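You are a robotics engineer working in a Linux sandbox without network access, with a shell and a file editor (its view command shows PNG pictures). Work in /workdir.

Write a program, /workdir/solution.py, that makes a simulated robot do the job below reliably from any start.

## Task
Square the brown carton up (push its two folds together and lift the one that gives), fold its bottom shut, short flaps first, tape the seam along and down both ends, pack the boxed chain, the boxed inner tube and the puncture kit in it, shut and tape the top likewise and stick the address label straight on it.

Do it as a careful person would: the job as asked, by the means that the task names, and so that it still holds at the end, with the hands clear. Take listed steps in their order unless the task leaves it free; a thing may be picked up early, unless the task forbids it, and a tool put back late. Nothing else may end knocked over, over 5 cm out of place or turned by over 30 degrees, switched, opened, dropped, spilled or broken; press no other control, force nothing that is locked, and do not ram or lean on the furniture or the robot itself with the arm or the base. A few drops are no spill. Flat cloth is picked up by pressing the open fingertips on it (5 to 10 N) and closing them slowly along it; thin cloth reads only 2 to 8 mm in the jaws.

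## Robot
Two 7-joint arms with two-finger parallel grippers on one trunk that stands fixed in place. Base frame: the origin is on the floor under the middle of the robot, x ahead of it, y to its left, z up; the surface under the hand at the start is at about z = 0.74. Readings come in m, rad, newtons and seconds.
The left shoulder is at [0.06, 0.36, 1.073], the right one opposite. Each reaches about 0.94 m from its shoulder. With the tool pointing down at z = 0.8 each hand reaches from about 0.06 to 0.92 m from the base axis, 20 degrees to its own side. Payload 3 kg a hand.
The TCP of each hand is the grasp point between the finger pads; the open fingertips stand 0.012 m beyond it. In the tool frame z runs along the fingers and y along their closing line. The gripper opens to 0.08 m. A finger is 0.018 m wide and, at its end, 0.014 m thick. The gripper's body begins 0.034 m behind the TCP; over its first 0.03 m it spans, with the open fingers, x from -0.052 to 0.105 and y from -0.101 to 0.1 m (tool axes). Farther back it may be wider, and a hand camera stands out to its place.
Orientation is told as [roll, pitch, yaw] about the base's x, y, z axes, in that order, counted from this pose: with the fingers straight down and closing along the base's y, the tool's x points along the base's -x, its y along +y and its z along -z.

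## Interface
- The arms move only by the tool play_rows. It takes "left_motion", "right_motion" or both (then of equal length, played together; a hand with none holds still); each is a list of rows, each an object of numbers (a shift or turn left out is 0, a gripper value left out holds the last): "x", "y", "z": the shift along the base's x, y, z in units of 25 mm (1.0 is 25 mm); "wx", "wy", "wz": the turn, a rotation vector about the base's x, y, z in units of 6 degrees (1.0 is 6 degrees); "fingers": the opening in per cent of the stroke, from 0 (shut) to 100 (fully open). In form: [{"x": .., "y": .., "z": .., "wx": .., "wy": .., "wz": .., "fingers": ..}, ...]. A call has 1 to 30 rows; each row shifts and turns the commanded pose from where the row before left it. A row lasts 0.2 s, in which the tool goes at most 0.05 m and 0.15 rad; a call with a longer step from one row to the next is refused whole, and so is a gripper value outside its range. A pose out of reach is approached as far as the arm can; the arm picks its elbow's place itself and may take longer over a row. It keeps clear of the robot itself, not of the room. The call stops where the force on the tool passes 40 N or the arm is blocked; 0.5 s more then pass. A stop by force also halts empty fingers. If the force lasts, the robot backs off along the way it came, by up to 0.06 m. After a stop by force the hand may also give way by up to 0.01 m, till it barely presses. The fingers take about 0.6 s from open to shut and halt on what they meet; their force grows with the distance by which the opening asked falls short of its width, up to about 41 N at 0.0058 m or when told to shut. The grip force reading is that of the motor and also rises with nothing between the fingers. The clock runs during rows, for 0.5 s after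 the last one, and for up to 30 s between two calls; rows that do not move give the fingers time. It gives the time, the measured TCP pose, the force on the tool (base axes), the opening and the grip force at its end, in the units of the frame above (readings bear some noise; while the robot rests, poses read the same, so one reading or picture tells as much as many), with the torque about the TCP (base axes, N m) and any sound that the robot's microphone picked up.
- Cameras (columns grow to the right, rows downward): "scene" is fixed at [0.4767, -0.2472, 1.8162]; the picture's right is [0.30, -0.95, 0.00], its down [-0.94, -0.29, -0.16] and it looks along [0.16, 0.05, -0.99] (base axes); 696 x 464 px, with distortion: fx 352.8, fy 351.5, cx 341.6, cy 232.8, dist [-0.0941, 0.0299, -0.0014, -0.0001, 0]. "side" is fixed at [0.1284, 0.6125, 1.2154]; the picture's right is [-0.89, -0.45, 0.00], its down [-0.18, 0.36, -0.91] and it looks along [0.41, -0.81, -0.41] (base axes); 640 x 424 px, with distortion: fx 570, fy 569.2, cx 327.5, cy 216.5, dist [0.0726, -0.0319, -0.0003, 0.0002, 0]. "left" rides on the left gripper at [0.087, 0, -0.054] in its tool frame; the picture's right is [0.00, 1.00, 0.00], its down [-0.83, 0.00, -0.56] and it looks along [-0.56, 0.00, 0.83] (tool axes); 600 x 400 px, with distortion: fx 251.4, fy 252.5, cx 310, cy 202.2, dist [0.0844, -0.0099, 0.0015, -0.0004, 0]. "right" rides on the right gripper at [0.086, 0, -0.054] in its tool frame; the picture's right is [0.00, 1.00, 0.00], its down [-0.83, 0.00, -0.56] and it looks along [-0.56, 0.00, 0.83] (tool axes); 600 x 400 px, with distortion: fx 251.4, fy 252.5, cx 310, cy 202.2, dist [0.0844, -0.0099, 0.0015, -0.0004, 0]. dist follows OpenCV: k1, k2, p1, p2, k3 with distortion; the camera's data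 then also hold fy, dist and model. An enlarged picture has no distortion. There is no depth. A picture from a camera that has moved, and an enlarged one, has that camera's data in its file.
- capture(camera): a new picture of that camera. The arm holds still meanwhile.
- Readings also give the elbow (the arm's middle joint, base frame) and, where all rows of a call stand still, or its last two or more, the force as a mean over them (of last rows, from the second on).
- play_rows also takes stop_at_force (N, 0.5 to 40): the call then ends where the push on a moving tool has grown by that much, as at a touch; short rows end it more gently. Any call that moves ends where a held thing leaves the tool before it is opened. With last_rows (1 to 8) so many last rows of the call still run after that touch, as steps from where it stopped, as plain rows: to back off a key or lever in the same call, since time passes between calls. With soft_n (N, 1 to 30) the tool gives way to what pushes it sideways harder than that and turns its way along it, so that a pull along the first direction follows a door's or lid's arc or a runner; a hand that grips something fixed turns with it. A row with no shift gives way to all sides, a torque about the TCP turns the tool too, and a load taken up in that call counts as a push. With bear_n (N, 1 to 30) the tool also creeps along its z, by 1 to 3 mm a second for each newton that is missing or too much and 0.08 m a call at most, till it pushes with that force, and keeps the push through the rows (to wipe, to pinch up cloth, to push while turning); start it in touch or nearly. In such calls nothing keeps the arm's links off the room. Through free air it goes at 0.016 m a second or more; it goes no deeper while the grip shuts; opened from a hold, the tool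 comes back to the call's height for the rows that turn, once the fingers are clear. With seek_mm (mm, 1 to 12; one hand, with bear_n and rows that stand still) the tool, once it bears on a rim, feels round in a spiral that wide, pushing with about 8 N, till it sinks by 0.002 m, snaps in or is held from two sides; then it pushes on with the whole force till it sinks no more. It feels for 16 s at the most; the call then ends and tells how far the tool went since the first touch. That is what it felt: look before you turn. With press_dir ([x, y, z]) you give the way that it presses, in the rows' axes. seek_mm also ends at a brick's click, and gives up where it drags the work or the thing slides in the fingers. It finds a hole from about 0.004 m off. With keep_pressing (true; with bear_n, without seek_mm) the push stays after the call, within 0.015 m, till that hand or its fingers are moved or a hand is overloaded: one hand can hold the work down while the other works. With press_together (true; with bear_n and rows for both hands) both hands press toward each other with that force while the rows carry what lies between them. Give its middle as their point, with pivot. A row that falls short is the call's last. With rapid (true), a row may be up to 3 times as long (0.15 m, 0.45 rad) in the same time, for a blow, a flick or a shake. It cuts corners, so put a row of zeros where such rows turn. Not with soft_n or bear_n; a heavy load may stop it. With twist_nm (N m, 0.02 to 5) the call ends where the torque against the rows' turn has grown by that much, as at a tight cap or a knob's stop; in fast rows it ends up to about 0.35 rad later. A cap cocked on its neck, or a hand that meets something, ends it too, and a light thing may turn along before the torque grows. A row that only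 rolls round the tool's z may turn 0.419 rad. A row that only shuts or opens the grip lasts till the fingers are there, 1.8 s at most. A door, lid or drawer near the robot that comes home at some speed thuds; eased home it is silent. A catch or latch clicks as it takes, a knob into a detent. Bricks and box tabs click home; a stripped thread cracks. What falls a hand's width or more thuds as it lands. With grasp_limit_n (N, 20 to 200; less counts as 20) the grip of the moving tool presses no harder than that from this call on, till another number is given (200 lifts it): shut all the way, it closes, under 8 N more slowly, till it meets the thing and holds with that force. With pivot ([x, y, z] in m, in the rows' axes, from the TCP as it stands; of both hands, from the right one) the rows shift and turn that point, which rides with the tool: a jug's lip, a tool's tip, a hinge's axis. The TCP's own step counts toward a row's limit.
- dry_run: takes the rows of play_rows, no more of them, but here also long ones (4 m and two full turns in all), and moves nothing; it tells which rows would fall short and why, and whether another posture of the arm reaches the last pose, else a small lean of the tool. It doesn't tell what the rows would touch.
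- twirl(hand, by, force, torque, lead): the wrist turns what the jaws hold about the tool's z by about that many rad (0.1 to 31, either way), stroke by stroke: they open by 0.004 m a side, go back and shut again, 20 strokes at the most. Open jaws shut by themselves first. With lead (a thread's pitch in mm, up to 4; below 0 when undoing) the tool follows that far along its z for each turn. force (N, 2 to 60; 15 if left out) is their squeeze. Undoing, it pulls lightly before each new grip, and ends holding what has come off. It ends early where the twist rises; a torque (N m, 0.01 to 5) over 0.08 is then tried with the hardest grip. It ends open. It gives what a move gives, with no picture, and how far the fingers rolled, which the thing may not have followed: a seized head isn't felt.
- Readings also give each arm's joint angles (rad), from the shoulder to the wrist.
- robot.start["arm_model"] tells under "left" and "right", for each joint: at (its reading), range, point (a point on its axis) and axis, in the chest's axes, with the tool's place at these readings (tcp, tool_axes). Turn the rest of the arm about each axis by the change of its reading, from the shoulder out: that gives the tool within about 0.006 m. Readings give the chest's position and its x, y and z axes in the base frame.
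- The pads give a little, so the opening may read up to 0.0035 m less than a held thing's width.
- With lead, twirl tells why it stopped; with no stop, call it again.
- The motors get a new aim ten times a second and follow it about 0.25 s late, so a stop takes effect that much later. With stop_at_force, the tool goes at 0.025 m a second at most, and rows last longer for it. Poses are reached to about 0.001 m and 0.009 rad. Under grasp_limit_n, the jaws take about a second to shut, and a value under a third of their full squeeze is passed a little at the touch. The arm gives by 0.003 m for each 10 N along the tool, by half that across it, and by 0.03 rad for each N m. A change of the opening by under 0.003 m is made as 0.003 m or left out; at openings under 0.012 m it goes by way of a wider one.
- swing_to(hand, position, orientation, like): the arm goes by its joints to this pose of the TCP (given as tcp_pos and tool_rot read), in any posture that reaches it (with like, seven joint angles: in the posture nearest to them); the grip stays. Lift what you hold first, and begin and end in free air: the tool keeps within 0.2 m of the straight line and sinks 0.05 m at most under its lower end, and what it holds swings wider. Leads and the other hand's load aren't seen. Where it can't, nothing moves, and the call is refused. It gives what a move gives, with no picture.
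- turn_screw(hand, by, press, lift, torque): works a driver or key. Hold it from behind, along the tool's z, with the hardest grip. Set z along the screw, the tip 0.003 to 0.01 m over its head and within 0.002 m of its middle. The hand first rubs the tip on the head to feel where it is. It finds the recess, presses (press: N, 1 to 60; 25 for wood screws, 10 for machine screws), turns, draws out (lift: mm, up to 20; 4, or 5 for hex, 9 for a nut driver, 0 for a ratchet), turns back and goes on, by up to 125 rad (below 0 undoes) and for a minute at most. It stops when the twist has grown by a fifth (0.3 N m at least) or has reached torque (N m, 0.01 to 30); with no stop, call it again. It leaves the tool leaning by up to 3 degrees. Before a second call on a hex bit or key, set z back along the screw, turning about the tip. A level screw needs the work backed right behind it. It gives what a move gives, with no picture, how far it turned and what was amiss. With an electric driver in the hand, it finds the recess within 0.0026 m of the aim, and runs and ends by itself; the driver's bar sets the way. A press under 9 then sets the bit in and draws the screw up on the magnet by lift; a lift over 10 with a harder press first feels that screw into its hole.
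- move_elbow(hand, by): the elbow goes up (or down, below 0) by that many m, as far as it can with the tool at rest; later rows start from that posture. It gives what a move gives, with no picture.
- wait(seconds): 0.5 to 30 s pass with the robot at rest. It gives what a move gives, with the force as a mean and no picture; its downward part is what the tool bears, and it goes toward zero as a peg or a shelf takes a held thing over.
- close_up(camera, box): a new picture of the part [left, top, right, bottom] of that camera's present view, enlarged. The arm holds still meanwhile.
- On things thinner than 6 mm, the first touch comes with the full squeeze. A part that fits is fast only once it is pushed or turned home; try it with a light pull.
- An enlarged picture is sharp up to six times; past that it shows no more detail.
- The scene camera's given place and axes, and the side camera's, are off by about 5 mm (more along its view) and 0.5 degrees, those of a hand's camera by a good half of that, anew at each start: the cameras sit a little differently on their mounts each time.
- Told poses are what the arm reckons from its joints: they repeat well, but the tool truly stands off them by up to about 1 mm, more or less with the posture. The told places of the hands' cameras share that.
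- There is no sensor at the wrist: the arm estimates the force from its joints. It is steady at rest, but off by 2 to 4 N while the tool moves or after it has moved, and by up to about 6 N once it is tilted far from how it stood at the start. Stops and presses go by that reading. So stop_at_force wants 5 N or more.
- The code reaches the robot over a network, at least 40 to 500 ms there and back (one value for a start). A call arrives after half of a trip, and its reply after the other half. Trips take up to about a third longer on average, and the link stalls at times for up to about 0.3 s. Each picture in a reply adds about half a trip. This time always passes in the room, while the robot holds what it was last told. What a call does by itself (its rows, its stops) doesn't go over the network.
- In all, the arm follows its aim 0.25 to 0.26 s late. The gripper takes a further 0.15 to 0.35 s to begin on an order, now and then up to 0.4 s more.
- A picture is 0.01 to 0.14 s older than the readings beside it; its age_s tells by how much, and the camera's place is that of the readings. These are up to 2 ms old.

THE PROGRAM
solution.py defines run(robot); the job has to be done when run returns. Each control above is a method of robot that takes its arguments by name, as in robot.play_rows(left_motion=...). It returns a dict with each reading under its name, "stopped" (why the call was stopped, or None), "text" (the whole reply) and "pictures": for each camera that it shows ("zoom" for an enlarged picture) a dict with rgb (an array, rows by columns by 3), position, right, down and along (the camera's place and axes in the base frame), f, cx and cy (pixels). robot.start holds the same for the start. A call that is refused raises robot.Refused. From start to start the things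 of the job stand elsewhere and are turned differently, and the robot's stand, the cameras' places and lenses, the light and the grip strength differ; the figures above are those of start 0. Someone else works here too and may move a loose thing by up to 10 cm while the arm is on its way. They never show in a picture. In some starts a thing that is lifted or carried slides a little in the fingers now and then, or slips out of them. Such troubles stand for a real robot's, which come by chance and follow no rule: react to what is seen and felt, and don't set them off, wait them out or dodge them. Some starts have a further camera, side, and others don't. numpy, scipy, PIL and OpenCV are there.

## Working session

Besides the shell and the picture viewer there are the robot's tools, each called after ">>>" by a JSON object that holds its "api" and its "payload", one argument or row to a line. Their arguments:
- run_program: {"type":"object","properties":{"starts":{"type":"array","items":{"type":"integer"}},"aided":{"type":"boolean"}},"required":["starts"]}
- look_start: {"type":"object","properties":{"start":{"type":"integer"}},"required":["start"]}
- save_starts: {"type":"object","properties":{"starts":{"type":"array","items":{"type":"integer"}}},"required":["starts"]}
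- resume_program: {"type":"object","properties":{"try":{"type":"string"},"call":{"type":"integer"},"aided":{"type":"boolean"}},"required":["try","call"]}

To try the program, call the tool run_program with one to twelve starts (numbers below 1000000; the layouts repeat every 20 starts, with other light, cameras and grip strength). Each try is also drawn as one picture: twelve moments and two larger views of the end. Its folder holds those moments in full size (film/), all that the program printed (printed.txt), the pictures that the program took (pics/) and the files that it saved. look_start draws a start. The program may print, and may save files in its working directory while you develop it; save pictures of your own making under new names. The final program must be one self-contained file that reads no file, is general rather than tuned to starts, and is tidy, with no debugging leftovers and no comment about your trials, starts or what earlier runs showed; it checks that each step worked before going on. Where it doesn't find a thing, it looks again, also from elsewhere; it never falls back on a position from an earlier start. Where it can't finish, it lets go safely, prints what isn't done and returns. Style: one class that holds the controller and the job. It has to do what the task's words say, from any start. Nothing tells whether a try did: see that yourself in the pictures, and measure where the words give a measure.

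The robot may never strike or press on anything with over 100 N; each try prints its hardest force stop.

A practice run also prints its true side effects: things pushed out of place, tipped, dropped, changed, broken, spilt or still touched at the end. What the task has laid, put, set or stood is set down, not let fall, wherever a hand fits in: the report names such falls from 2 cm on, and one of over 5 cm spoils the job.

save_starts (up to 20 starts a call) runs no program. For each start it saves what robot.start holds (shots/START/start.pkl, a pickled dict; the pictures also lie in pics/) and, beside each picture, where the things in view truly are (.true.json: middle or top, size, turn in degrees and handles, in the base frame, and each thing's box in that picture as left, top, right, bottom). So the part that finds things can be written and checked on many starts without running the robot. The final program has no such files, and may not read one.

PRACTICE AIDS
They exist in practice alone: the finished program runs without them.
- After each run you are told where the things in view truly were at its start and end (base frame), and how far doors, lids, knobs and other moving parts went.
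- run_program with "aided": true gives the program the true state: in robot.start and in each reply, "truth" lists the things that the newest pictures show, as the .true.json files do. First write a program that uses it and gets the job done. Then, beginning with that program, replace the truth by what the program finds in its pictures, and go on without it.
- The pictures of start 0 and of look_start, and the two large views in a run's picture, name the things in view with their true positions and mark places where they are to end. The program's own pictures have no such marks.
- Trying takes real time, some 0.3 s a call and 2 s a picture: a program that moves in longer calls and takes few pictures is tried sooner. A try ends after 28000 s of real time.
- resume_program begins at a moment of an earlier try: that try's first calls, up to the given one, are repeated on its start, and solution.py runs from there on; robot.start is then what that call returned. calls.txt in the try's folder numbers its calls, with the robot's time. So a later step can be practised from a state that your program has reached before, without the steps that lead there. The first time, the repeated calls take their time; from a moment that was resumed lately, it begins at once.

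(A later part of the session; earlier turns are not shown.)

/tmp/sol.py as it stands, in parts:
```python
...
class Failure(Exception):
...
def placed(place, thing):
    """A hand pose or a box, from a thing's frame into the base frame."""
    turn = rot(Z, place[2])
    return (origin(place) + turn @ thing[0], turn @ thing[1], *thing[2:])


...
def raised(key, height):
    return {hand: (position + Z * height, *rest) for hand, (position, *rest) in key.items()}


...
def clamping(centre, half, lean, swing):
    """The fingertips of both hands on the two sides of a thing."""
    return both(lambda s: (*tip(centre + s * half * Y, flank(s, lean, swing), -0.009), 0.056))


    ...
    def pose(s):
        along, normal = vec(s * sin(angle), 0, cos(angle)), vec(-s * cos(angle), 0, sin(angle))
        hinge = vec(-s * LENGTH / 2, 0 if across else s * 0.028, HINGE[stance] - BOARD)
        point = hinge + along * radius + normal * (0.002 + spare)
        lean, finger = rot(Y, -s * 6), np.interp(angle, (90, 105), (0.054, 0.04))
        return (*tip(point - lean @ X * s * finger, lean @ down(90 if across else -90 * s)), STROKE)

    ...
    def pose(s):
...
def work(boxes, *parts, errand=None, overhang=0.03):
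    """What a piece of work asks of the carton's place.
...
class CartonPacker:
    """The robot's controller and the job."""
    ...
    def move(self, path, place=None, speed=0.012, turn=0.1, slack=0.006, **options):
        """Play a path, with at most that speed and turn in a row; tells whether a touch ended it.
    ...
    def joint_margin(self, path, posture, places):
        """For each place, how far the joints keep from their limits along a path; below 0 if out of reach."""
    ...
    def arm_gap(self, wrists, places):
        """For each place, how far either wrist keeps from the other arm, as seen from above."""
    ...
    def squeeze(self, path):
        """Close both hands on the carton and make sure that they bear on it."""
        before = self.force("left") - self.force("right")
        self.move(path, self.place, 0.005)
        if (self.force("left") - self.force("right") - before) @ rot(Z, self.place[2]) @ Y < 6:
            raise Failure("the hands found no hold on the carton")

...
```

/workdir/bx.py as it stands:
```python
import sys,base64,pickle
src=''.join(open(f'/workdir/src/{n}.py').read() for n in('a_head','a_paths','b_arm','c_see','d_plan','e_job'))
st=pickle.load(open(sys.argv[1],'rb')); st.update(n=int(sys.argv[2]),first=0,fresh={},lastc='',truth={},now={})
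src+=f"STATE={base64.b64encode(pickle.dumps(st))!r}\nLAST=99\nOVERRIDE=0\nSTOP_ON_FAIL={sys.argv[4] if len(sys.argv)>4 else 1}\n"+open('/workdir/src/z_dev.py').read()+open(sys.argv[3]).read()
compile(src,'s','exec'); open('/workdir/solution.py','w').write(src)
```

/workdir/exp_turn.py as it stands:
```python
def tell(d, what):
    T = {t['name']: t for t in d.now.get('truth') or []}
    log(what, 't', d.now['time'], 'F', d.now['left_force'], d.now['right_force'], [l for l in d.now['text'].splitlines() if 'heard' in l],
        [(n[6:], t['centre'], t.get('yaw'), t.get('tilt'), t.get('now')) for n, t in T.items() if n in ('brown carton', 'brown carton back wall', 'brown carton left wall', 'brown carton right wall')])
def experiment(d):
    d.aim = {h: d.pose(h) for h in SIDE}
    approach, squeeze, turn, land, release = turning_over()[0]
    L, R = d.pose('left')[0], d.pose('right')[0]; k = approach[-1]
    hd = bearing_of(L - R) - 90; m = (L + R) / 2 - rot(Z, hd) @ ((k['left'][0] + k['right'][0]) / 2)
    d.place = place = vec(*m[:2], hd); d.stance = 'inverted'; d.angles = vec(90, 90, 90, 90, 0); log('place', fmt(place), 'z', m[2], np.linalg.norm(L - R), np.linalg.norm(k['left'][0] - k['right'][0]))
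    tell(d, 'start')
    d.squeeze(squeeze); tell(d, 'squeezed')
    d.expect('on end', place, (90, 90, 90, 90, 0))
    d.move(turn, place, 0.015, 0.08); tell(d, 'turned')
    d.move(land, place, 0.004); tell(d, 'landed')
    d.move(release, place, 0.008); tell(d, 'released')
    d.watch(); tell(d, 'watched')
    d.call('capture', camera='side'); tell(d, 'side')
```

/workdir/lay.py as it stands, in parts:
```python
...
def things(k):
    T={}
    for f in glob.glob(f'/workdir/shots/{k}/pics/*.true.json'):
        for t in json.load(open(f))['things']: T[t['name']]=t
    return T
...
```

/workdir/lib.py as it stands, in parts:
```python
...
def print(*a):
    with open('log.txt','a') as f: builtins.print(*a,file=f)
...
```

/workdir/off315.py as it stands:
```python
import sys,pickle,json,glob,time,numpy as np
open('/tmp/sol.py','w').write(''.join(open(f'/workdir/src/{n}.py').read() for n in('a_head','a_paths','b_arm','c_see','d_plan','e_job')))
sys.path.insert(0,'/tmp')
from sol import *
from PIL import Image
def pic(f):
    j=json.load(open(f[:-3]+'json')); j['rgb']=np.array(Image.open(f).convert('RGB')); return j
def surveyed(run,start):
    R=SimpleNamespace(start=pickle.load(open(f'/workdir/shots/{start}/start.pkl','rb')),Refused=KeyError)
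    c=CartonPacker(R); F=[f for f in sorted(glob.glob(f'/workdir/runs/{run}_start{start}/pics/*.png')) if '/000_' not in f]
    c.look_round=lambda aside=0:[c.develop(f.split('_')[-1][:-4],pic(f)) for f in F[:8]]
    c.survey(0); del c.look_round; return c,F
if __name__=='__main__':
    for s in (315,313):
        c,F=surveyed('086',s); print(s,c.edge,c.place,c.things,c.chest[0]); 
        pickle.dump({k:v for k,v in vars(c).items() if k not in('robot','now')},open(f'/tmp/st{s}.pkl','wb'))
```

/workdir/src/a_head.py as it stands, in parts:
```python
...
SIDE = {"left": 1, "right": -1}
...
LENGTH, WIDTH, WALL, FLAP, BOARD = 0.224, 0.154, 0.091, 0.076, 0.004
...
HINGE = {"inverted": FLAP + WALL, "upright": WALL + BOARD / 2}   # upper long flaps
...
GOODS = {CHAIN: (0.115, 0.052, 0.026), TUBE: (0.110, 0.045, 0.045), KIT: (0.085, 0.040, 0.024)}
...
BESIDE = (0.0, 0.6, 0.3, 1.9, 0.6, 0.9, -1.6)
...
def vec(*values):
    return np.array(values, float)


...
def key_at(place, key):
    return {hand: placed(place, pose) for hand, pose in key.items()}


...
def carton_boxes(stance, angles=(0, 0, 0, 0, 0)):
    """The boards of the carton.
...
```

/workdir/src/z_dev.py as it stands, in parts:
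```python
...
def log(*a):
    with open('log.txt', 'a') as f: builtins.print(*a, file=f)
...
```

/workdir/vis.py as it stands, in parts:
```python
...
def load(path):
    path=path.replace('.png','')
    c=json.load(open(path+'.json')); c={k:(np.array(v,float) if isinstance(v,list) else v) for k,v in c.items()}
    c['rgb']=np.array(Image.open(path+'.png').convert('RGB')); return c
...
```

```bash
cd /workdir; cat runs/088_start313/log.txt; cat runs/088_start313/trace.txt | cut -c1-420; cat runs/088_start313/calls.txt | tail -12 | tr '\n' ';'; ls runs/088_start313/pics | tail -12
```

```text
place (0.622,-0.118,-1.5) z 0.7394702332856598 0.21727735731088044 0.21733018913978208
start t 359.4 F [1.7, 1.2, 0.3] [-0.9, -3.5, 2.3] [] [('carton', [0.626, -0.041, 0.861], 180.0, 90, None), ('carton back wall', [0.619, -0.194, 0.861], None, None, 92.6), ('carton left wall', [0.734, -0.118, 0.861], None, None, 87.4), ('carton right wall', [0.51, -0.117, 0.861], None, None, 87.4)]
squeezed t 360.9 F [2.1, 7.6, 0.2] [-1.9, -11.7, 2.0] [] [('carton', [0.627, -0.041, 0.861], 179.0, 90, None), ('carton back wall', [0.617, -0.194, 0.862], None, None, 92.6), ('carton left wall', [0.734, -0.12, 0.862], None, None, 87.4), ('carton right wall', [0.51, -0.115, 0.862], None, None, 87.4)]
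turned t 367.2 F [0.8, 7.4, 2.5] [-0.7, -7.9, 2.0] [] [('carton', [0.593, -0.04, 0.855], -94.0, 88, None), ('carton back wall', [0.586, -0.194, 0.854], None, None, 92.6), ('carton left wall', [0.59, -0.113, 0.966], None, None, 87.4), ('carton right wall', [0.59, -0.121, 0.743], None, None, 87.4)]
landed t 368.5 F [1.3, 8.4, 4.3] [-2.2, -7.7, 5.7] [] [('carton', [0.594, -0.039, 0.853], -93.0, 87, None), ('carton back wall', [0.586, -0.193, 0.854], None, None, 92.6), ('carton left wall', [0.59, -0.111, 0.965], None, None, 87.4), ('carton right wall', [0.59, -0.121, 0.742], None, None, 87.4)]
released t 369.9 F [0.7, 0.5, 2.1] [-1.7, -0.2, 1.8] [] [('carton', [0.594, -0.039, 0.853], -93.0, 87, None), ('carton back wall', [0.586, -0.193, 0.854], None, None, 92.6), ('carton left wall', [0.59, -0.111, 0.965], None, None, 87.4), ('carton right wall', [0.589, -0.121, 0.742], None, None, 87.4)]
watched t 374.3 F [0.6, 0.3, 1.6] [-0.9, -1.7, 0.1] [] [('carton', [0.594, -0.039, 0.853], -93.0, 87, None), ('carton left wall', [0.59, -0.111, 0.965], None, None, 87.4), ('carton back wall', [0.586, -0.193, 0.854], None, None, 92.6)]
side t 374.3 F [0.6, 0.3, 1.6] [-0.9, -1.7, 0.1] [] [('carton', [0.594, -0.039, 0.853], -93.0, 87, None), ('carton left wall', [0.59, -0.111, 0.965], None, None, 87.4), ('carton back wall', [0.586, -0.193, 0.854], None, None, 92.6)]
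END call 154 t374 real 31
146 t361/2 play_rows squeeze experiment l p[ 0.629 -0.025  0.864] F[2.1, 7.6, 0.2] g0.0559 q[-0.05  1.24  0.69  1.08  0.42  1.54 -0.87] r p[ 0.624 -0.211  0.864] F[-1.9, -11.7, 2.0] g0.0562 q[-0.58  1.13  0.81  1.42  0.19  1.61 -0.99] bB90 bT1 bW93 fB90 fT1 lB90 lT0 lW87 rB91 rW87 [('rton', [0.627, -0.041, 0.861], 179.0, 90)]
147 t367/14 play_rows experiment run l p[ 0.588 -0.024  0.868] F[0.8, 7.4, 2.5] g0.0559 q[-0.32  0.88  0.97  2.21  0.23 -0.3  -1.82] r p[ 0.582 -0.209  0.868] F[-0.7, -7.9, 2.0] g0.0559 q[-1.07  0.9   1.17  2.52  0.06 -0.15 -2.02] bB90 bT1 bW93 fB90 fT1 lB90 lT0 lW87 rB90 rW87 [('rton', [0.593, -0.04, 0.855], -94.0, 88)]
148 t368/17 play_rows experiment run l p[ 0.587 -0.024  0.856] F[1.3, 8.4, 4.3] g0.0559 q[-0.31  0.92  0.96  2.2   0.21 -0.31 -1.83] r p[ 0.582 -0.209  0.857] F[-2.2, -7.7, 5.7] g0.0559 q[-1.05  0.92  1.14  2.51  0.04 -0.17 -2.03] bB90 bT1 bW93 fB90 fT1 lB90 lT0 lW87 rB90 rW87 [('rton', [0.594, -0.039, 0.853], -93.0, 87)]
149 t370/20 play_rows experiment run l p[ 0.587 -0.     0.856] F[0.7, 0.5, 2.1] g0.0559 q[-0.39  0.92  0.98  2.25  0.17 -0.31 -1.83] r p[ 0.581 -0.232  0.856] F[-1.7, -0.2, 1.8] g0.0559 q[-1.12  0.93  1.15  2.52  0.01 -0.13 -2.05] bB90 bT1 bW93 fB90 fT1 lB90 lW87 rB90 rW87 [('rton', [0.594, -0.039, 0.853], -93.0, 87)]
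150 t373/25 play_rows travel watch l p[0.558 0.021 1.107] F[-0.1, -0.2, 1.0] g0.0802 q[-0.32  0.04  0.9   2.01  0.15  0.88 -0.64] r p[ 0.686 -0.256  1.107] F[0.4, -2.4, 1.7] g0.0802 q[-0.79  0.55  1.13  1.57 -0.23  1.37 -1.67] bB90 bT1 bW93 fB90 fT1 lB90 lT0 lW87 rB90 [('rton', [0.594, -0.039, 0.853], -93.0, 87)]
151 t374/26 play_rows travel watch l p[0.559 0.02  1.107] F[0.6, 0.3, 1.6] g0.0802 q[-0.32  0.04  0.9   2.01  0.14  0.88 -0.64] r p[ 0.686 -0.256  1.107] F[-0.9, -1.7, 0.1] g0.0802 q[-0.79  0.55  1.13  1.57 -0.23  1.36 -1.67] bB90 bT1 bW93 fB90 fT1 lB90 lT0 lW87 rB90 [('rton', [0.594, -0.039, 0.853], -93.0, 87)]
152 t0/27 capture watch experiment bB90 bT1 bW93 fB90 fT1 lB90 lT0 lW87 rB90 [('rton', [0.594, -0.039, 0.853], -93.0, 87)]
153 t0/30 capture watch experiment bB90 bT1 bW93 fB90 fT1 lB90 lT0 lW87 rB90 [('rton', [0.594, -0.039, 0.853], -93.0, 87)]
154 t0/31 capture run <module> bB90 bT1 bW93 fB90 fT1 lB90 lT0 lW87 rB90 [('rton', [0.594, -0.039, 0.853], -93.0, 87)]
143 356.5 s play_rows;144 358.4 s play_rows;145 359.4 s play_rows;146 360.9 s play_rows;147 367.2 s play_rows;148 368.5 s play_rows;149 369.9 s play_rows;150 373.2 s play_rows;151 374.3 s play_rows;152 374.5 s capture;153 374.8 s capture;154 375.0 s capture;181_left.json
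181_left.png
182_right.json
182_right.png
183_side.json
183_side.png
```

```bash
cd /workdir && cat > o2.py <<'E'
from off315 import *
c=CartonPacker.__new__(CartonPacker); vars(c).update(pickle.load(open('/tmp/st315.pkl','rb')))
for n in GOODS: del c.things[n]
c.stance='upright'; P=vec(0.659,-0.254,-20); top=HINGE['upright']+BOARD/2
def key(spare, lift=0.0):
    return clamping(Z * (HINGE[c.stance] - 0.02 + lift), (WIDTH + BOARD) / 2 + spare, 22, -5)
for k in (key(0.02,0.15),key(0.02,0.04),key(0.02),key(-0.005)):
  for h in SIDE: print(h,np.round(key_at(P,k)[h][0],3),c.joint_margin([{h:k[h]}],BESIDE,P[None]))
  print(c.arm_gap(work(carton_boxes('upright'),([k],BESIDE)).wrists,P[None]))
E
python3 o2.py; sed -n 255,288p runs/086_start315/calls.txt | sed 's/play_rows/p/; s/capture/c/; s/ s / /' | tr '\n' ';'; echo; grep -n "def flank" -A8 src/a_head.py; grep -n "def tip" -A6 src/a_head.py; grep -n "CEILING\|^BESIDE\|^HINGE" src/a_head.py
for f in runs/07[6-9]*/trace.txt runs/08[0-5]*/trace.txt; do grep "tumble turn_onto_end" $f | awk -v f=$f 'NR==3||NR==4{print f,$1,$7,$8,$9,$(NF-4),$(NF-3),$(NF-2),$(NF-1),$NF}'; done | head -20
```

```text
left [ 0.698 -0.149  0.971] [-0.13833668]
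right [ 0.621 -0.359  0.971] [0.88896274]
[0.41098316]
left [ 0.698 -0.149  0.861] [-0.29096859]
right [ 0.621 -0.359  0.861] [0.86815973]
[0.41098316]
left [ 0.698 -0.149  0.821] [-0.15970361]
right [ 0.621 -0.359  0.821] [0.88483062]
[0.41098316]
left [ 0.689 -0.173  0.821] [-0.2790364]
right [ 0.63  -0.336  0.821] [0.90640849]
[0.36098316]
255 617.3 p;256 618.3 p;257 618.4 c;258 618.6 c;259 624.9 p;260 626.1 p;261 632.9 p;262 633.7 p;263 637.0 p;264 643.0 p;265 644.3 p;266 653.9 wait;267 656.0 p;268 658.6 p;269 659.6 p;270 659.7 c;271 659.9 c;272 679.8 p;273 680.6 p;274 681.4 p;275 682.2 p;276 683.2 p;277 684.5 p;278 685.6 p;279 686.5 p;280 691.4 p;281 693.2 p;282 697.5 p;283 699.3 p;284 699.4 c;285 699.6 c;286 705.2 p;287 706.3 p;288 706.4 c;
93:def flank(side, lean, swing=0.0):
94-    """Tool axes on the +y or -y side of a thing: jaws along x, fingers leaning inward."""
95-    return rot(Y, -swing) @ rot(X, -side * lean) @ down(-side * 90)
96-
97-
98-def tip(point, axes, edge=0.0):
99-    """The hand pose that puts the fingertips (or an edge of them) at a point."""
100-    return point - axes @ vec(edge, 0, 0.012), axes
101-
98:def tip(point, axes, edge=0.0):
99-    """The hand pose that puts the fingertips (or an edge of them) at a point."""
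100-    return point - axes @ vec(edge, 0, 0.012), axes
101-
102-
103-def origin(place):
104-    return vec(place[0], place[1], TABLE)
31:HINGE = {"inverted": FLAP + WALL, "upright": WALL + BOARD / 2}   # upper long flaps
36:CEILING = {FLAT: 0.11, "lying": 0.19, "inverted": 0.265, "on end": 0.255, "upright": 0.195}
49:BESIDE = (0.0, 0.6, 0.3, 1.9, 0.6, 0.9, -1.6)
runs/078_start105/trace.txt 165 p[ 0.465 -0.023 [0.466, -0.04, 0.86], -161.0, 90)]
runs/078_start105/trace.txt 166 p[ 0.466 -0.001 [0.465, -0.04, 0.853], -95.0, 87)]
runs/078_start125/trace.txt 170 p[ 0.47 -0.022 [0.472, -0.041, 0.856], -94.0, 89)]
runs/078_start125/trace.txt 171 p[ 0.471 -0.001 [0.472, -0.041, 0.853], -96.0, 87)]
runs/081_start105/trace.txt 179 p[ 0.47 -0.023 [0.471, -0.04, 0.856], -94.0, 88)]
runs/081_start105/trace.txt 180 p[ 0.471 -0.001 [0.471, -0.04, 0.853], -95.0, 87)]
runs/081_start201/trace.txt 167 p[0.622 0.03 0.856] [0.624, 0.013, 0.856], -94.0, 89)]
runs/081_start201/trace.txt 168 p[0.623 0.051 0.856] [0.623, 0.012, 0.853], -95.0, 87)]
runs/081_start206/trace.txt 161 p[ 0.596 -0.033 [0.598, -0.049, 0.855], -90.0, 88)]
runs/081_start206/trace.txt 162 p[ 0.594 -0.01 [0.596, -0.05, 0.853], -90.0, 87)]
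runs/081_start207/trace.txt 172 p[ 0.568 -0.066 [0.569, -0.082, 0.855], -92.0, 89)]
runs/081_start207/trace.txt 173 p[ 0.567 -0.044 [0.567, -0.082, 0.853], -94.0, 88)]
runs/081_start210/trace.txt 168 p[0.603 0.04 0.858] [0.605, 0.026, 0.902], 177.0, 88)]
runs/081_start210/trace.txt 169 p[0.604 0.064 0.857] [0.735, 0.009, 0.861], 176.0, 90)]
runs/081_start212/trace.txt 179 p[ 0.461 -0.035 [0.459, -0.051, 0.853], -102.0, 87)]
runs/081_start212/trace.txt 180 p[ 0.464 -0.013 [0.458, -0.052, 0.853], -102.0, 87)]
runs/081_start213/trace.txt 156 p[ 0.591 -0.029 [0.592, -0.046, 0.853], -92.0, 89)]
runs/081_start213/trace.txt 157 p[ 0.59 -0.008 [0.591, -0.047, 0.853], -92.0, 89)]
runs/081_start214/trace.txt 161 p[0.565 0.063 0.856] [0.57, 0.046, 0.853], -95.0, 87)]
runs/081_start214/trace.txt 162 p[0.567 0.086 0.855] [0.57, 0.046, 0.853], -96.0, 87)]
```

```bash
cd /workdir && python3 - <<'E'
s=open('exp_turn.py').read()
s=s.replace("k = approach[-1]","k = turn[-1]")
s=s.replace("    d.squeeze(squeeze); tell(d, 'squeezed')\n","    d.aim = {h: placed(place, k[h])[:2] for h in SIDE}\n").replace("    d.move(turn, place, 0.015, 0.08); tell(d, 'turned')\n","")
open('exp_turn2.py','w').write(s)
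E
python3 bx.py /tmp/st313.pkl 147 exp_turn2.py; grep -A12 "turn it onto" runs/081_start210/log.txt | cut -c1-200; grep "tumble" runs/081_start210/trace.txt | sed -n 6,16p | cut -c1-400
cat > o3.py <<'E'
from off315 import *
c=CartonPacker.__new__(CartonPacker); vars(c).update(pickle.load(open('/tmp/st315.pkl','rb')))
for stance in ('upright','inverted'):
  for P in ((0.659,-0.254,-20),(0.68,-0.28,-25),(0.68,0.05,15),(0.68,-0.1,-25),(0.65,-0.148,-4),(0.5,-0.12,-4),(0.46,-0.3,-20),(0.46,0.05,10)):
    print(stance,P,[round(c.joint_margin([clamping(Z * (HINGE[stance] - 0.02 + l), (WIDTH + BOARD) / 2 + s, 22, w) for s,l in ((.02,.04),(-.005,0))],BESIDE,vec(*P)[None])[0],2) for w in (-5,5,10,15,20,25,30)],flush=True)
E
python3 o3.py > /tmp/o3.txt 2>&1 &
```

```text
[7] turn it onto its end call 162 t430 real 785
   room 1.00 
   see[173] on end r0.018 (0.617,-0.072,-2.9) [90 90 90 90  0] q0.16 dguess [-18 -17   1] | err [-146.    -0.     3.4] true [nan nan nan nan -3.] BAD 9s
      former inverted (0.646,-0.064,-3.4) q0.21
   see[173] on end r0.13 (0.700,-0.179,1.3) [90 90 90 90  0] q0.18 dguess [  65 -124    5] | err [ -63.  -107.     7.6] true [nan nan nan nan -3.] BAD 4s
      former inverted (0.726,-0.069,-4.1) q0.31
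   FAIL the carton did not turn ['__call__:1774', 'f:1890', 'turn_onto_end:1572', 'tumble:1292']
   see[180] inverted r0.018 (0.728,-0.069,-3.8) [90 90 90 90 -2] q0.31 dguess [2 1 0] | err [ 1.9 -1.1  0.2] true [91. 90. 90. 90. -3.] 6s
[7] turn it onto its end call 180 t482 real 861 retry
   plan (0.728,-0.069,-3.8) -> (0.610,-0.050,-4.0) [1.] 36s
   see[191] inverted r0.018 (0.609,-0.051,-5.2) [90 90 90 90 -2] q0.31 dguess [-1 -1 -1] | err [ 0.2 -1.2 -1.2] true [91. 90. 90. 90. -3.] 9s
   room 1.00 
   swing 201 left -> [ 0.3 -0.1  0.1  2.2  0.2  0.9 -0.8]
   see[204] on end r0.018 (0.609,-0.049,-5.8) [90 90 90 90  0] q0.31 dguess [ 1  1 -1] | err [0.6 2.  0.1] true [nan nan nan nan -3.] 13s
      former inverted (0.629,-0.065,4.4) q0.17
[8] turn it upright call 204 t544 real 989
   see[215] upright r0.018 (0.643,-0.053,-5.2) [0 0 0 0 1] q0.30 dguess [ 3 -1  1] | err [-0.5 -1.5  0.8] true [ 0.  1.  0.  1. -3.] 11s
      former on end (0.612,-0.041,-1.6) q0.17
[9] open the top call 215 t571 real 1029
   room 1.00 
   see[224] upright r0.018 (0.640,-0.052,-4.4) [  0   0 -77 -80   1] q0.39 dguess [-2  1  1] | err [ 0.  -0.7  0.6] true [ -0.   1. -78. -80.  -3.] 25s
69 t180/413 play_rows tumble stand_up l p[ 0.575 -0.048  0.864] F[-1.5, 10.5, 8.8] g0.0559 q[-0.36  1.24  0.99  1.6   0.38  1.09 -0.77] r p[ 0.611 -0.301  0.863] F[-2.3, -8.3, 4.7] g0.0559 q[-0.24  1.05  0.18  1.19  0.51  2.04 -1.28] bB0 bT0 bW91 fB0 lB0 lT0 lW89 rB-0 rT-0 rW89 [('rton', [0.478, -0.189, 0.861], -82.0, 90)]
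70 t182/415 play_rows tumble stand_up l p[ 0.569 -0.026  0.862] F[1.0, -1.2, 1.3] g0.0559 q[-0.41  1.21  0.98  1.66  0.38  1.09 -0.79] r p[ 0.611 -0.318  0.864] F[-10.6, 8.5, 9.1] g0.0559 q[-0.26  1.06  0.17  1.16  0.48  2.07 -1.31] bB0 bT0 bW91 fB0 lB0 lT0 lW89 rB-0 rT-0 rW89 [('rton', [0.478, -0.189, 0.861], -82.0, 90)]
163 t438/791 play_rows travel tumble l p[0.646 0.06  1.093] F[0.6, -2.2, 0.0] g0.0559 q[ 0.03  0.85  0.29  1.    0.81  1.99 -0.81] r p[ 0.631 -0.17   1.093] F[-2.6, 0.5, 0.2] g0.0559 q[-0.44  0.7   0.67  1.38  0.61  1.84 -0.86] bB90 bT1 bW93 fB90 fT1 lB90 lT0 lW87 rB92 rW87 [('rton', [0.642, 0.024, 0.861], 176.0, 90)]
164 t441/793 play_rows travel tumble l p[0.646 0.061 0.883] F[0.5, -1.4, 1.0] g0.0559 q[ 0.06  1.11  0.26  1.04  0.7   1.8  -1.05] r p[ 0.63  -0.171  0.883] F[-1.9, 1.2, 0.1] g0.0559 q[-0.36  0.98  0.56  1.42  0.48  1.62 -1.08] bB90 bT1 bW93 fB90 fT1 lB90 lT0 lW87 rB92 rW87 [('rton', [0.642, 0.024, 0.861], 176.0, 90)]
165 t442/794 play_rows tumble turn_onto_end l p[0.645 0.054 0.864] F[1.1, -0.2, 1.9] g0.0559 q[ 0.07  1.15  0.26  1.01  0.7   1.78 -1.06] r p[ 0.631 -0.164  0.864] F[-3.5, 1.3, 0.5] g0.0559 q[-0.34  1.02  0.55  1.4   0.47  1.6  -1.08] bB90 bT1 bW93 fB90 fT1 lB90 lT0 lW87 rB92 rW87 [('rton', [0.642, 0.024, 0.861], 176.0, 90)]
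166 t443/796 play_rows squeeze tumble l p[0.645 0.038 0.863] F[0.9, 4.6, 1.0] g0.0559 q[ 0.09  1.17  0.27  0.99  0.7   1.77 -1.03] r p[ 0.633 -0.147  0.864] F[-1.5, -6.5, 1.2] g0.0559 q[-0.31  1.03  0.56  1.38  0.48  1.58 -1.07] bB90 bT1 bW93 fB90 fT1 lB90 lT0 lW87 rB92 rW87 [('rton', [0.643, 0.022, 0.862], 177.0, 90)]
167 t450/805 play_rows tumble turn_onto_end l p[0.603 0.039 0.869] F[-0.3, 2.6, -1.5] g0.0559 q[ 0.02  0.53  0.54  2.06  1.75  0.26 -3.08] r p[ 0.591 -0.146  0.868] F[-3.2, -6.4, 1.1] g0.0559 q[-0.86  1.04  1.33  2.32  1.07 -0.34 -2.87] bB90 bT0 bW93 fB90 fT1 lB90 lW87 rB91 rT2 rW87 [('rton', [0.603, 0.025, 0.901], 177.0, 88)]
168 t451/806 play_rows tumble turn_onto_end l p[0.603 0.04  0.858] F[1.5, 5.2, 1.6] g0.0559 q[ 0.02  0.56  0.54  2.04  1.77  0.26 -3.11] r p[ 0.591 -0.145  0.857] F[-3.3, -7.3, 4.7] g0.0559 q[-0.86  1.09  1.32  2.32  1.03 -0.36 -2.87] bB90 bT0 bW93 fB90 fT1 lB90 lW87 rB91 rT2 rW87 [('rton', [0.605, 0.026, 0.902], 177.0, 88)]
169 t452/808 play_rows tumble turn_onto_end l p[0.604 0.064 0.857] F[-0.4, -1.8, 0.6] g0.0559 q[-0.01  0.53  0.52  2.09  1.74  0.3  -3.11] r p[ 0.589 -0.169  0.856] F[-1.2, -2.2, 1.7] g0.0559 q[-0.92  1.05  1.31  2.35  1.02 -0.3  -2.87] bB90 bT0 bW93 fB90 fT1 lB90 rB91 rT1 rW87 [('rton', [0.735, 0.009, 0.861], 176.0, 90)]
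192 t522/944 play_rows travel tumble l p[0.623 0.064 1.092] F[-1.6, -1.9, -0.9] g0.0559 q[-0.15  0.8   0.56  1.17  0.64  1.89 -0.81] r p[ 0.602 -0.167  1.093] F[-2.3, 0.1, 0.0] g0.0559 q[-0.72  0.74  1.02  1.58  0.47  1.68 -0.78] bB90 bT0 bW93 fB90 fT1 lB90 lT0 lW87 rB91 rW87 [('rton', [0.617, 0.027, 0.861], 176.0, 90)]
193 t524/946 play_rows travel tumble l p[0.623 0.064 0.884] F[-0.6, -2.0, 0.8] g0.0559 q[-0.09  1.06  0.48  1.21  0.52  1.69 -1.04] r p[ 0.602 -0.166  0.884] F[-2.8, 1.2, 1.6] g0.0559 q[-0.6   1.02  0.84  1.61  0.3   1.46 -0.97] bB90 bT0 bW93 fB90 fT1 lB90 lT0 lW87 rB91 rW87 [('rton', [0.617, 0.027, 0.861], 176.0, 90)]
```

>>> {"api": "resume_program", "payload": {
  "try": "086_start313",
  "call": 147,
  "aided": true
}}

```text
start 313: the program ran to its end; ended at 375 s after 7 calls; force stops 0; side effects: parcel left top is still touched; picture: runs/089_start313/film.png
truly, at the start (base frame, m): brown carton middle [0.564, -0.147, 0.742], turned -89.0 degrees; boxed chain middle [0.539, 0.123, 0.757], turned -9.0 degrees; brown carton inside top [0.524, -0.148, 0.818], turned -89.0 degrees; boxed inner tube middle [0.551, 0.202, 0.766], turned -9.0 degrees; puncture kit middle [0.527, 0.044, 0.756], turned -9.0 degrees; address label middle [0.774, -0.429, 0.815], turned -81.0 degrees; brown carton back wall middle [0.567, -0.297, 0.751], turned to 178.0 degrees (shut 90.0, open 0.0); brown carton back top flap middle [0.65, -0.295, 0.751], turned to 0.0 degrees (shut 90.0, open 0.0); brown carton right wall middle [0.567, -0.332, 0.744], turned to 2.0 degrees (shut 90.0, open 0.0); brown carton right top flap middle [0.647, -0.33, 0.744], turned to -0.0 degrees (shut 90.0, open 0.0); order tray middle [0.539, 0.123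, 0.747], turned -99.0 degrees; brown carton back bottom flap middle [0.483, -0.298, 0.751], turned to 0.0 degrees (shut 90.0, open 0.0); brown carton right bottom flap middle [0.487, -0.333, 0.744], turned to -0.0 degrees (shut 90.0, open 0.0); label feeder middle [0.8, -0.425, 0.777], turned -81.0 degrees; folded orange t-shirt middle [0.81, 0.207, 0.771], turned -89.0 degrees; brown carton front top flap middle [0.647, -0.145, 0.742], turned to 0.0 degrees (shut 90.0, open 0.0)
truly, at the end (base frame, m): brown carton middle [0.305, -0.012, 0.732], turned -3.0 degrees; boxed chain middle [0.539, 0.123, 0.757], turned -9.0 degrees; boxed inner tube middle [0.551, 0.202, 0.766], turned -9.0 degrees; puncture kit middle [0.527, 0.044, 0.756], turned -9.0 degrees; address label middle [0.774, -0.429, 0.815], turned -81.0 degrees; brown carton right top flap middle [0.346, -0.094, 0.862], turned to 1.0 degrees (shut 90.0, open 0.0); brown carton right wall middle [0.394, -0.094, 0.799], turned to 87.4 degrees (shut 90.0, open 0.0); order tray middle [0.539, 0.123, 0.747], turned -99.0 degrees; label feeder middle [0.8, -0.425, 0.777], turned -81.0 degrees; brown carton front top flap middle [0.255, -0.012, 0.8], turned to 0.4 degrees (shut 90.0, open 0.0)
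truly, parts that move: brown carton back wall turns from 90 (shut) to 0 (open) degrees: 178 at the start, 92.6 to 178 on the way, 92.6 at the end; brown carton back top flap turns from 90 (shut) to 0 (open) degrees: 0 at the start, 0 to 1 on the way, 0.7 at the end; brown carton right wall turns from 90 (shut) to 0 (open) degrees: 2 at the start, 2 to 87.4 on the way, 87.4 at the end; brown carton right top flap turns from 90 (shut) to 0 (open) degrees: -0 at the start, -0 to 2.9 on the way, 1 at the end; brown carton back bottom flap turns from 90 (shut) to 0 (open) degrees: 0 at the start, 0 to 90.2 on the way, 90.2 at the end; brown carton right bottom flap turns from 90 (shut) to 0 (open) degrees: -0 at the start, -0 to 91.1 on the way, 90 at the end; brown carton front top flap turns from 90 (shut) to 0 (open) degrees: 0 at the start, 0 to 1 on the way, 0.4 at the end; brown carton front bottom flap turns from 90 (shut) to 0 (open) degrees: 90.3 at the start, 90.3 to 90.3 on the way, 90.3 at the end
```

```bash
cd /workdir; cat runs/089_start313/log.txt; cat runs/089_start313/trace.txt | cut -c1-400 | head -4; cat /tmp/o3.txt; ls runs/089_start313/film runs/089_start313/pics | tail -22 | tr '\n' ' '
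```

```text
place (0.623,-0.118,-1.7) z 0.7392169635778018 0.18558127599518223 0.17933018913978205
start t 367.1 F [-0.2, 8.5, 3.0] [0.2, -7.3, 3.6] [] [('carton', [0.584, -0.038, 0.901], 180.0, 88, None), ('carton back wall', [0.575, -0.192, 0.901], None, None, 92.6), ('carton right wall', [0.503, -0.115, 0.819], None, None, 87.4), ('carton left wall', [0.656, -0.115, 0.983], None, None, 87.4)]
landed t 368.5 F [0.5, 8.0, 3.9] [-2.2, -8.2, 4.2] [] [('carton', [0.576, -0.038, 0.899], -180.0, 88, None), ('carton back wall', [0.566, -0.191, 0.899], None, None, 92.6), ('carton right wall', [0.503, -0.115, 0.81], None, None, 87.4), ('carton left wall', [0.639, -0.114, 0.987], None, None, 87.4)]
   text 149 experiment: heard: thud
released t 369.9 F [0.9, 1.1, 2.4] [-1.5, -1.0, 2.2] ['heard: thud'] [('carton', [0.301, -0.012, 0.733], -3.0, 91, None), ('carton right wall', [0.393, -0.094, 0.796], None, None, 87.4), ('carton back wall', [0.301, -0.165, 0.733], None, None, 92.6)]
watched t 374.3 F [0.7, 0.3, 1.5] [-1.2, -1.6, -0.2] [] [('carton', [0.305, -0.012, 0.732], -3.0, 92, None), ('carton right wall', [0.394, -0.094, 0.799], None, None, 87.4)]
side t 374.3 F [0.7, 0.3, 1.5] [-1.2, -1.6, -0.2] [] [('carton', [0.305, -0.012, 0.732], -3.0, 92, None), ('carton right wall', [0.394, -0.094, 0.799], None, None, 87.4)]
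END call 154 t374 real 17
148 t368/3 play_rows experiment run l p[ 0.586 -0.024  0.858] F[0.5, 8.0, 3.9] g0.0559 q[-0.3   0.91  0.96  2.2   0.23 -0.32 -1.83] r p[ 0.581 -0.21   0.856] F[-2.2, -8.2, 4.2] g0.0559 q[-1.05  0.91  1.13  2.51  0.04 -0.15 -2.03] bB90 bT1 bW93 fB90 fT0 lB90 lW87 rB91 rT3 rW87 [('rton', [0.576, -0.038, 0.899], -180.0, 88)]
149 t370/6 play_rows experiment run l p[ 0.587 -0.001  0.857] F[0.9, 1.1, 2.4] g0.0559 q[-0.38  0.92  0.98  2.25  0.18 -0.32 -1.83] r p[ 0.581 -0.232  0.855] F[-1.5, -1.0, 2.2] g0.0559 q[-1.12  0.92  1.14  2.52  0.01 -0.11 -2.04] bB90 bW93 fB90 rB90 rT1 rW87 [('rton', [0.301, -0.012, 0.733], -3.0, 91)]
150 t373/11 play_rows travel watch l p[0.56  0.019 1.108] F[0.0, 0.3, 1.0] g0.0802 q[-0.32  0.04  0.89  2.01  0.14  0.88 -0.64] r p[ 0.687 -0.256  1.108] F[-0.3, -2.3, 1.5] g0.0802 q[-0.79  0.56  1.13  1.56 -0.23  1.37 -1.67] fT0 rB90 rT1 rW87 [('rton', [0.305, -0.012, 0.732], -3.0, 92)]
151 t374/12 play_rows travel watch l p[0.56  0.019 1.108] F[0.7, 0.3, 1.5] g0.0802 q[-0.32  0.04  0.89  2.01  0.14  0.88 -0.64] r p[ 0.687 -0.256  1.108] F[-1.2, -1.6, -0.2] g0.0802 q[-0.79  0.56  1.13  1.56 -0.23  1.37 -1.67] fT0 rB90 rT1 rW87 [('rton', [0.305, -0.012, 0.732], -3.0, 92)]
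upright (0.659, -0.254, -20) [np.float64(-0.29), np.float64(0.37), np.float64(0.52), np.float64(0.54), np.float64(0.41), np.float64(0.38), np.float64(-0.2)]
upright (0.68, -0.28, -25) [np.float64(-3.84), np.float64(-2.63), np.float64(-0.64), np.float64(0.03), np.float64(0.3), np.float64(0.02), np.float64(-0.16)]
upright (0.68, 0.05, 15) [np.float64(0.83), np.float64(0.72), np.float64(0.6), np.float64(0.47), np.float64(0.34), np.float64(0.18), np.float64(0.04)]
upright (0.68, -0.1, -25) [np.float64(0.51), np.float64(0.63), np.float64(0.51), np.float64(0.38), np.float64(0.24), np.float64(0.09), np.float64(-0.07)]
upright (0.65, -0.148, -4) [np.float64(0.87), np.float64(0.85), np.float64(0.73), np.float64(0.61), np.float64(0.49), np.float64(0.3), np.float64(0.04)]
upright (0.5, -0.12, -4) [np.float64(0.5), np.float64(0.43), np.float64(0.42), np.float64(0.37), np.float64(0.21), np.float64(0.05), np.float64(-0.21)]
upright (0.46, -0.3, -20) [np.float64(0.28), np.float64(0.21), np.float64(0.2), np.float64(0.2), np.float64(0.21), np.float64(0.0), np.float64(-0.43)]
upright (0.46, 0.05, 10) [np.float64(0.39), np.float64(0.36), np.float64(0.38), np.float64(0.35), np.float64(0.0), np.float64(-0.16), np.float64(-0.5)]
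inverted (0.659, -0.254, -20) [np.float64(-0.12), np.float64(0.42), np.float64(0.56), np.float64(0.67), np.float64(0.58), np.float64(0.49), np.float64(0.44)]
inverted (0.68, -0.28, -25) [np.float64(-3.01), np.float64(-0.59), np.float64(-0.44), np.float64(0.19), np.float64(0.39), np.float64(0.45), np.float64(0.4)]
inverted (0.68, 0.05, 15) [np.float64(0.87), np.float64(0.83), np.float64(0.72), np.float64(0.6), np.float64(0.48), np.float64(0.35), np.float64(0.21)]
inverted (0.68, -0.1, -25) [np.float64(0.49), np.float64(0.75), np.float64(0.63), np.float64(0.52), np.float64(0.4), np.float64(0.28), np.float64(0.15)]
inverted (0.65, -0.148, -4) [np.float64(0.97), np.float64(0.88), np.float64(0.83), np.float64(0.75), np.float64(0.64), np.float64(0.52), np.float64(0.4)]
inverted (0.5, -0.12, -4) [np.float64(0.51), np.float64(0.41), np.float64(0.37), np.float64(0.35), np.float64(0.34), np.float64(0.26), np.float64(0.09)]
inverted (0.46, -0.3, -20) [np.float64(0.27), np.float64(0.18), np.float64(0.14), np.float64(0.11), np.float64(0.09), np.float64(0.09), np.float64(0.1)]
inverted (0.46, 0.05, 10) [np.float64(0.38), np.float64(0.31), np.float64(0.28), np.float64(0.27), np.float64(0.29), np.float64(0.04), np.float64(0.25)]
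runs/089_start313/film: 00_358s.png 01_358s.png 02_358s.png 03_358s.png 04_358s.png 05_358s.png 06_375s.png 07_375s.png 08_375s.png 09_375s.png 10_375s.png 11_375s.png  runs/089_start313/pics: 181_left.json 181_left.png 182_right.json 182_right.png 183_side.json 183_side.png 
```

```bash
cd /workdir && grep -h "SLIDE" runs/0[678]*/log.txt | cut -c1-120 | head -24; python3 - <<'E'
s=open('exp_turn.py').read()
s=s.replace("    d.move(turn, place, 0.015, 0.08); tell(d, 'turned')\n","""    turn = [raised(k, 0.03) for k in turn]
    for i in range(0, 10):
        d.move(turn[i:i + 1], place, 0.015, 0.08)
        T = {t['name']: t for t in d.now.get('truth') or []}
        try:
            l, r = (vec(*T[f'brown carton {n} wall']['centre']) for n in ('left', 'right')); m = (d.pose('left')[0] + d.pose('right')[0]) / 2
            log(i, 'rel', np.round(((l + r) / 2 - m) * 1000), 'angle', round(math.degrees(math.atan2((l - r)[2], (l - r)[0])), 1), d.now['left_force'], d.now['right_force'], np.linalg.norm(d.pose('left')[0] - d.pose('right')[0]).round(4))
        except KeyError: tell(d, str(i))
""")
open('exp_turn3.py','w').write(s)
E
python3 bx.py /tmp/st313.pkl 145 exp_turn3.py
```

```text
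   SLIDE 263 boxed chain [-3.7 -1.1 10.5 51.8] -> [-3.8 -0.  14.4 51.8] yaw -94.0 tilt 0
   SLIDE 309 boxed inner tube [24.9 -0.2 27.2 44.2] -> [34.4 -0.4  6.8 44.3] yaw -117.0 tilt 42
   SLIDE 310 boxed inner tube [34.4 -0.4  6.8 44.3] -> [34.7 -0.1 -0.1 44.2] yaw -117.0 tilt 54
   SLIDE 190 puncture kit [-3.1 -0.7  9.6 39. ] -> [-3.  -0.2 14.7 38.7] yaw 64.0 tilt 28
   SLIDE 235 boxed chain [-2.5  0.  10.5 51.9] -> [-4.3 -0.2 15.9 51.9] yaw -116.0 tilt 0
   SLIDE 187 puncture kit [-2.3  0.3 10.  38.9] -> [-2.8  0.4 14.7 38.6] yaw 74.0 tilt 28
   SLIDE 253 boxed inner tube [-3.1  0.3 21.3 44.2] -> [-5.7  0.4 24.8 44.2] yaw -100.0 tilt 1
   SLIDE 238 boxed chain [-2.9 -0.3 10.5 52. ] -> [-3.4 -0.3 15.3 51.7] yaw -111.0 tilt 1
   SLIDE 262 boxed inner tube [-4.3 -0.6 19.9 44. ] -> [-6.6 -0.6 30.1 43.7] yaw -101.0 tilt 0
   SLIDE 214 boxed chain [-2.9  0.3 10.3 52. ] -> [-4.7 -0.2 18.3 51.7] yaw -95.0 tilt 28
   SLIDE 240 boxed inner tube [-4.5  0.2 20.3 44.2] -> [-6.1 -0.5 28.1 43.9] yaw -96.0 tilt 1
```

>>> {"api": "resume_program", "payload": {
  "try": "086_start313",
  "call": 145,
  "aided": true
}}

```text
start 313: the program ran to its end; ended at 383 s after 18 calls; force stops 0; side effects: none; picture: runs/090_start313/film.png
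truly, at the start (base frame, m): brown carton middle [0.564, -0.147, 0.742], turned -89.0 degrees; boxed chain middle [0.539, 0.123, 0.757], turned -9.0 degrees; brown carton inside top [0.524, -0.148, 0.818], turned -89.0 degrees; boxed inner tube middle [0.551, 0.202, 0.766], turned -9.0 degrees; puncture kit middle [0.527, 0.044, 0.756], turned -9.0 degrees; address label middle [0.774, -0.429, 0.815], turned -81.0 degrees; brown carton back wall middle [0.567, -0.297, 0.751], turned to 178.0 degrees (shut 90.0, open 0.0); brown carton back top flap middle [0.65, -0.295, 0.751], turned to 0.0 degrees (shut 90.0, open 0.0); brown carton right wall middle [0.567, -0.332, 0.744], turned to 2.0 degrees (shut 90.0, open 0.0); brown carton right top flap middle [0.647, -0.33, 0.744], turned to -0.0 degrees (shut 90.0, open 0.0); order tray middle [0.539, 0.123, 0.747], turned -99.0 degrees; brown carton back bottom flap middle [0.483, -0.298, 0.751], turned to 0.0 degrees (shut 90.0, open 0.0); brown carton right bottom flap middle [0.487, -0.333, 0.744], turned to -0.0 degrees (shut 90.0, open 0.0); label feeder middle [0.8, -0.425, 0.777], turned -81.0 degrees; folded orange t-shirt middle [0.81, 0.207, 0.771], turned -89.0 degrees; brown carton front top flap middle [0.647, -0.145, 0.742], turned to 0.0 degrees (shut 90.0, open 0.0)
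truly, at the end (base frame, m): brown carton middle [0.585, -0.039, 0.861], turned 178.0 degrees; boxed chain middle [0.539, 0.123, 0.757], turned -9.0 degrees; brown carton inside top [0.583, -0.116, 0.901], turned 178.0 degrees; boxed inner tube middle [0.551, 0.202, 0.766], turned -9.0 degrees; puncture kit middle [0.527, 0.044, 0.756], turned -9.0 degrees; address label middle [0.774, -0.429, 0.815], turned -81.0 degrees; brown carton front bottom flap middle [0.584, -0.077, 0.907], turned to 90.3 degrees (shut 90.0, open 0.0); brown carton left bottom flap middle [0.653, -0.117, 0.903], turned to 90.1 degrees (shut 90.0, open 0.0); brown carton back bottom flap middle [0.575, -0.154, 0.907], turned to 90.1 degrees (shut 90.0, open 0.0); brown carton right bottom flap middle [0.506, -0.115, 0.903], turned to 90.7 degrees (shut 90.0, open 0.0); brown carton back wall middle [0.574, -0.192, 0.861], turned to 92.6 degrees (shut 90.0, open 0.0); brown carton left wall middle [0.691, -0.119, 0.861], turned to 87.4 degrees (shut 90.0, open 0.0); brown carton right wall middle [0.468, -0.112, 0.861], turned to 87.4 degrees (shut 90.0, open 0.0); brown carton front top flap middle [0.585, -0.039, 0.778], turned to -0.0 degrees (shut 90.0, open 0.0); brown carton left top flap middle [0.691, -0.119, 0.782], turned to 0.0 degrees (shut 90.0, open 0.0); brown carton back top flap middle [0.574, -0.192, 0.778], turned to 0.3 degrees (shut 90.0, open 0.0)
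truly, parts that move: brown carton back wall turns from 90 (shut) to 0 (open) degrees: 178 at the start, 92.6 to 178 on the way, 92.6 at the end; brown carton back top flap turns from 90 (shut) to 0 (open) degrees: 0 at the start, 0 to 1.2 on the way, 0.3 at the end; brown carton right wall turns from 90 (shut) to 0 (open) degrees: 2 at the start, 2 to 87.4 on the way, 87.4 at the end; brown carton right top flap turns from 90 (shut) to 0 (open) degrees: -0 at the start, -0 to -0 on the way, -0 at the end; brown carton back bottom flap turns from 90 (shut) to 0 (open) degrees: 0 at the start, 0 to 90.2 on the way, 90.1 at the end; brown carton right bottom flap turns from 90 (shut) to 0 (open) degrees: -0 at the start, -0 to 91.1 on the way, 90.7 at the end; brown carton front top flap turns from 90 (shut) to 0 (open) degrees: 0 at the start, 0 to 1 on the way, -0 at the end; brown carton front bottom flap turns from 90 (shut) to 0 (open) degrees: 90.3 at the start, 90.3 to 90.3 on the way, 90.3 at the end
```

```bash
cd /workdir; cat runs/090_start313/log.txt | cut -c1-330
```

```text
place (0.622,-0.118,-1.5) z 0.7394702332856598 0.21727735731088044 0.21733018913978208
start t 359.4 F [1.7, 1.2, 0.3] [-0.9, -3.5, 2.3] [] [('carton', [0.626, -0.041, 0.861], 180.0, 90, None), ('carton back wall', [0.619, -0.194, 0.861], None, None, 92.6), ('carton left wall', [0.734, -0.118, 0.861], None, None, 87.4), ('carton right wall', [0.51, -0.117, 0.861], None, None, 87.4)]
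squeezed t 360.9 F [2.5, 5.6, -0.3] [-1.9, -9.4, 1.0] [] [('carton', [0.627, -0.041, 0.861], 179.0, 90, None), ('carton back wall', [0.618, -0.194, 0.862], None, None, 92.6), ('carton left wall', [0.735, -0.12, 0.862], None, None, 87.4), ('carton right wall', [0.511, -0.115, 0.861], None, None, 87.4)]
0 rel [-4.  0. -2.] angle -0.3 [2.5, 6.0, -1.3] [-1.0, -9.0, 0.4] 0.1855
1 rel [-3.  0. -3.] angle 9.8 [3.0, 7.0, -2.3] [-0.8, -9.8, 0.2] 0.1855
2 rel [-3.  0. -3.] angle 19.8 [1.6, 5.9, -1.1] [0.4, -7.5, 0.9] 0.1855
3 rel [-2.  0. -4.] angle 29.6 [1.1, 6.2, -0.8] [1.4, -8.6, 1.0] 0.1859
4 rel [-1. -0. -5.] angle 39.4 [1.2, 7.5, 0.0] [0.4, -8.3, -0.3] 0.1858
5 rel [-1.  1. -6.] angle 47.5 [0.8, 5.5, 0.1] [-0.8, -7.0, 2.2] 0.1858
6 rel [ -2.   0. -17.] angle 40.7 [0.9, 6.0, 0.7] [-0.4, -6.0, 2.1] 0.1855
7 rel [ -5.   0. -31.] angle 29.6 [0.9, 7.5, 1.6] [0.5, -8.0, 2.1] 0.1857
8 rel [ -4.   1. -39.] angle 9.5 [0.6, 5.2, 1.8] [0.1, -7.0, 3.7] 0.185
9 rel [ -5.   1. -38.] angle 0.0 [0.2, 6.3, 5.4] [-2.9, -6.7, 3.2] 0.1851
landed t 376.4 F [0.9, 8.2, 5.7] [-1.8, -7.5, 6.2] [] [('carton', [0.586, -0.039, 0.861], 178.0, 90, None), ('carton back wall', [0.575, -0.192, 0.861], None, None, 92.6), ('carton left wall', [0.692, -0.119, 0.861], None, None, 87.4), ('carton right wall', [0.468, -0.112, 0.861], None, None, 87.4)]
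released t 378.0 F [0.4, 0.7, 3.3] [-1.7, -1.6, 3.3] [] [('carton', [0.585, -0.039, 0.861], 178.0, 90, None), ('carton back wall', [0.574, -0.192, 0.861], None, None, 92.6), ('carton left wall', [0.691, -0.119, 0.861], None, None, 87.4), ('carton right wall', [0.468, -0.112, 0.861], None, None, 87.4)]
watched t 382.4 F [-0.3, 1.7, 1.5] [-0.5, -0.7, -0.1] [] [('carton', [0.585, -0.039, 0.861], 178.0, 90, None), ('carton back wall', [0.574, -0.192, 0.861], None, None, 92.6), ('carton left wall', [0.691, -0.119, 0.861], None, None, 87.4), ('carton right wall', [0.468, -0.112, 0.861], None, None, 87.4)]
side t 382.4 F [-0.3, 1.7, 1.5] [-0.5, -0.7, -0.1] [] [('carton', [0.585, -0.039, 0.861], 178.0, 90, None), ('carton back wall', [0.574, -0.192, 0.861], None, None, 92.6), ('carton left wall', [0.691, -0.119, 0.861], None, None, 87.4), ('carton right wall', [0.468, -0.112, 0.861], None, None, 87.4)]
END call 163 t382 real 44
```

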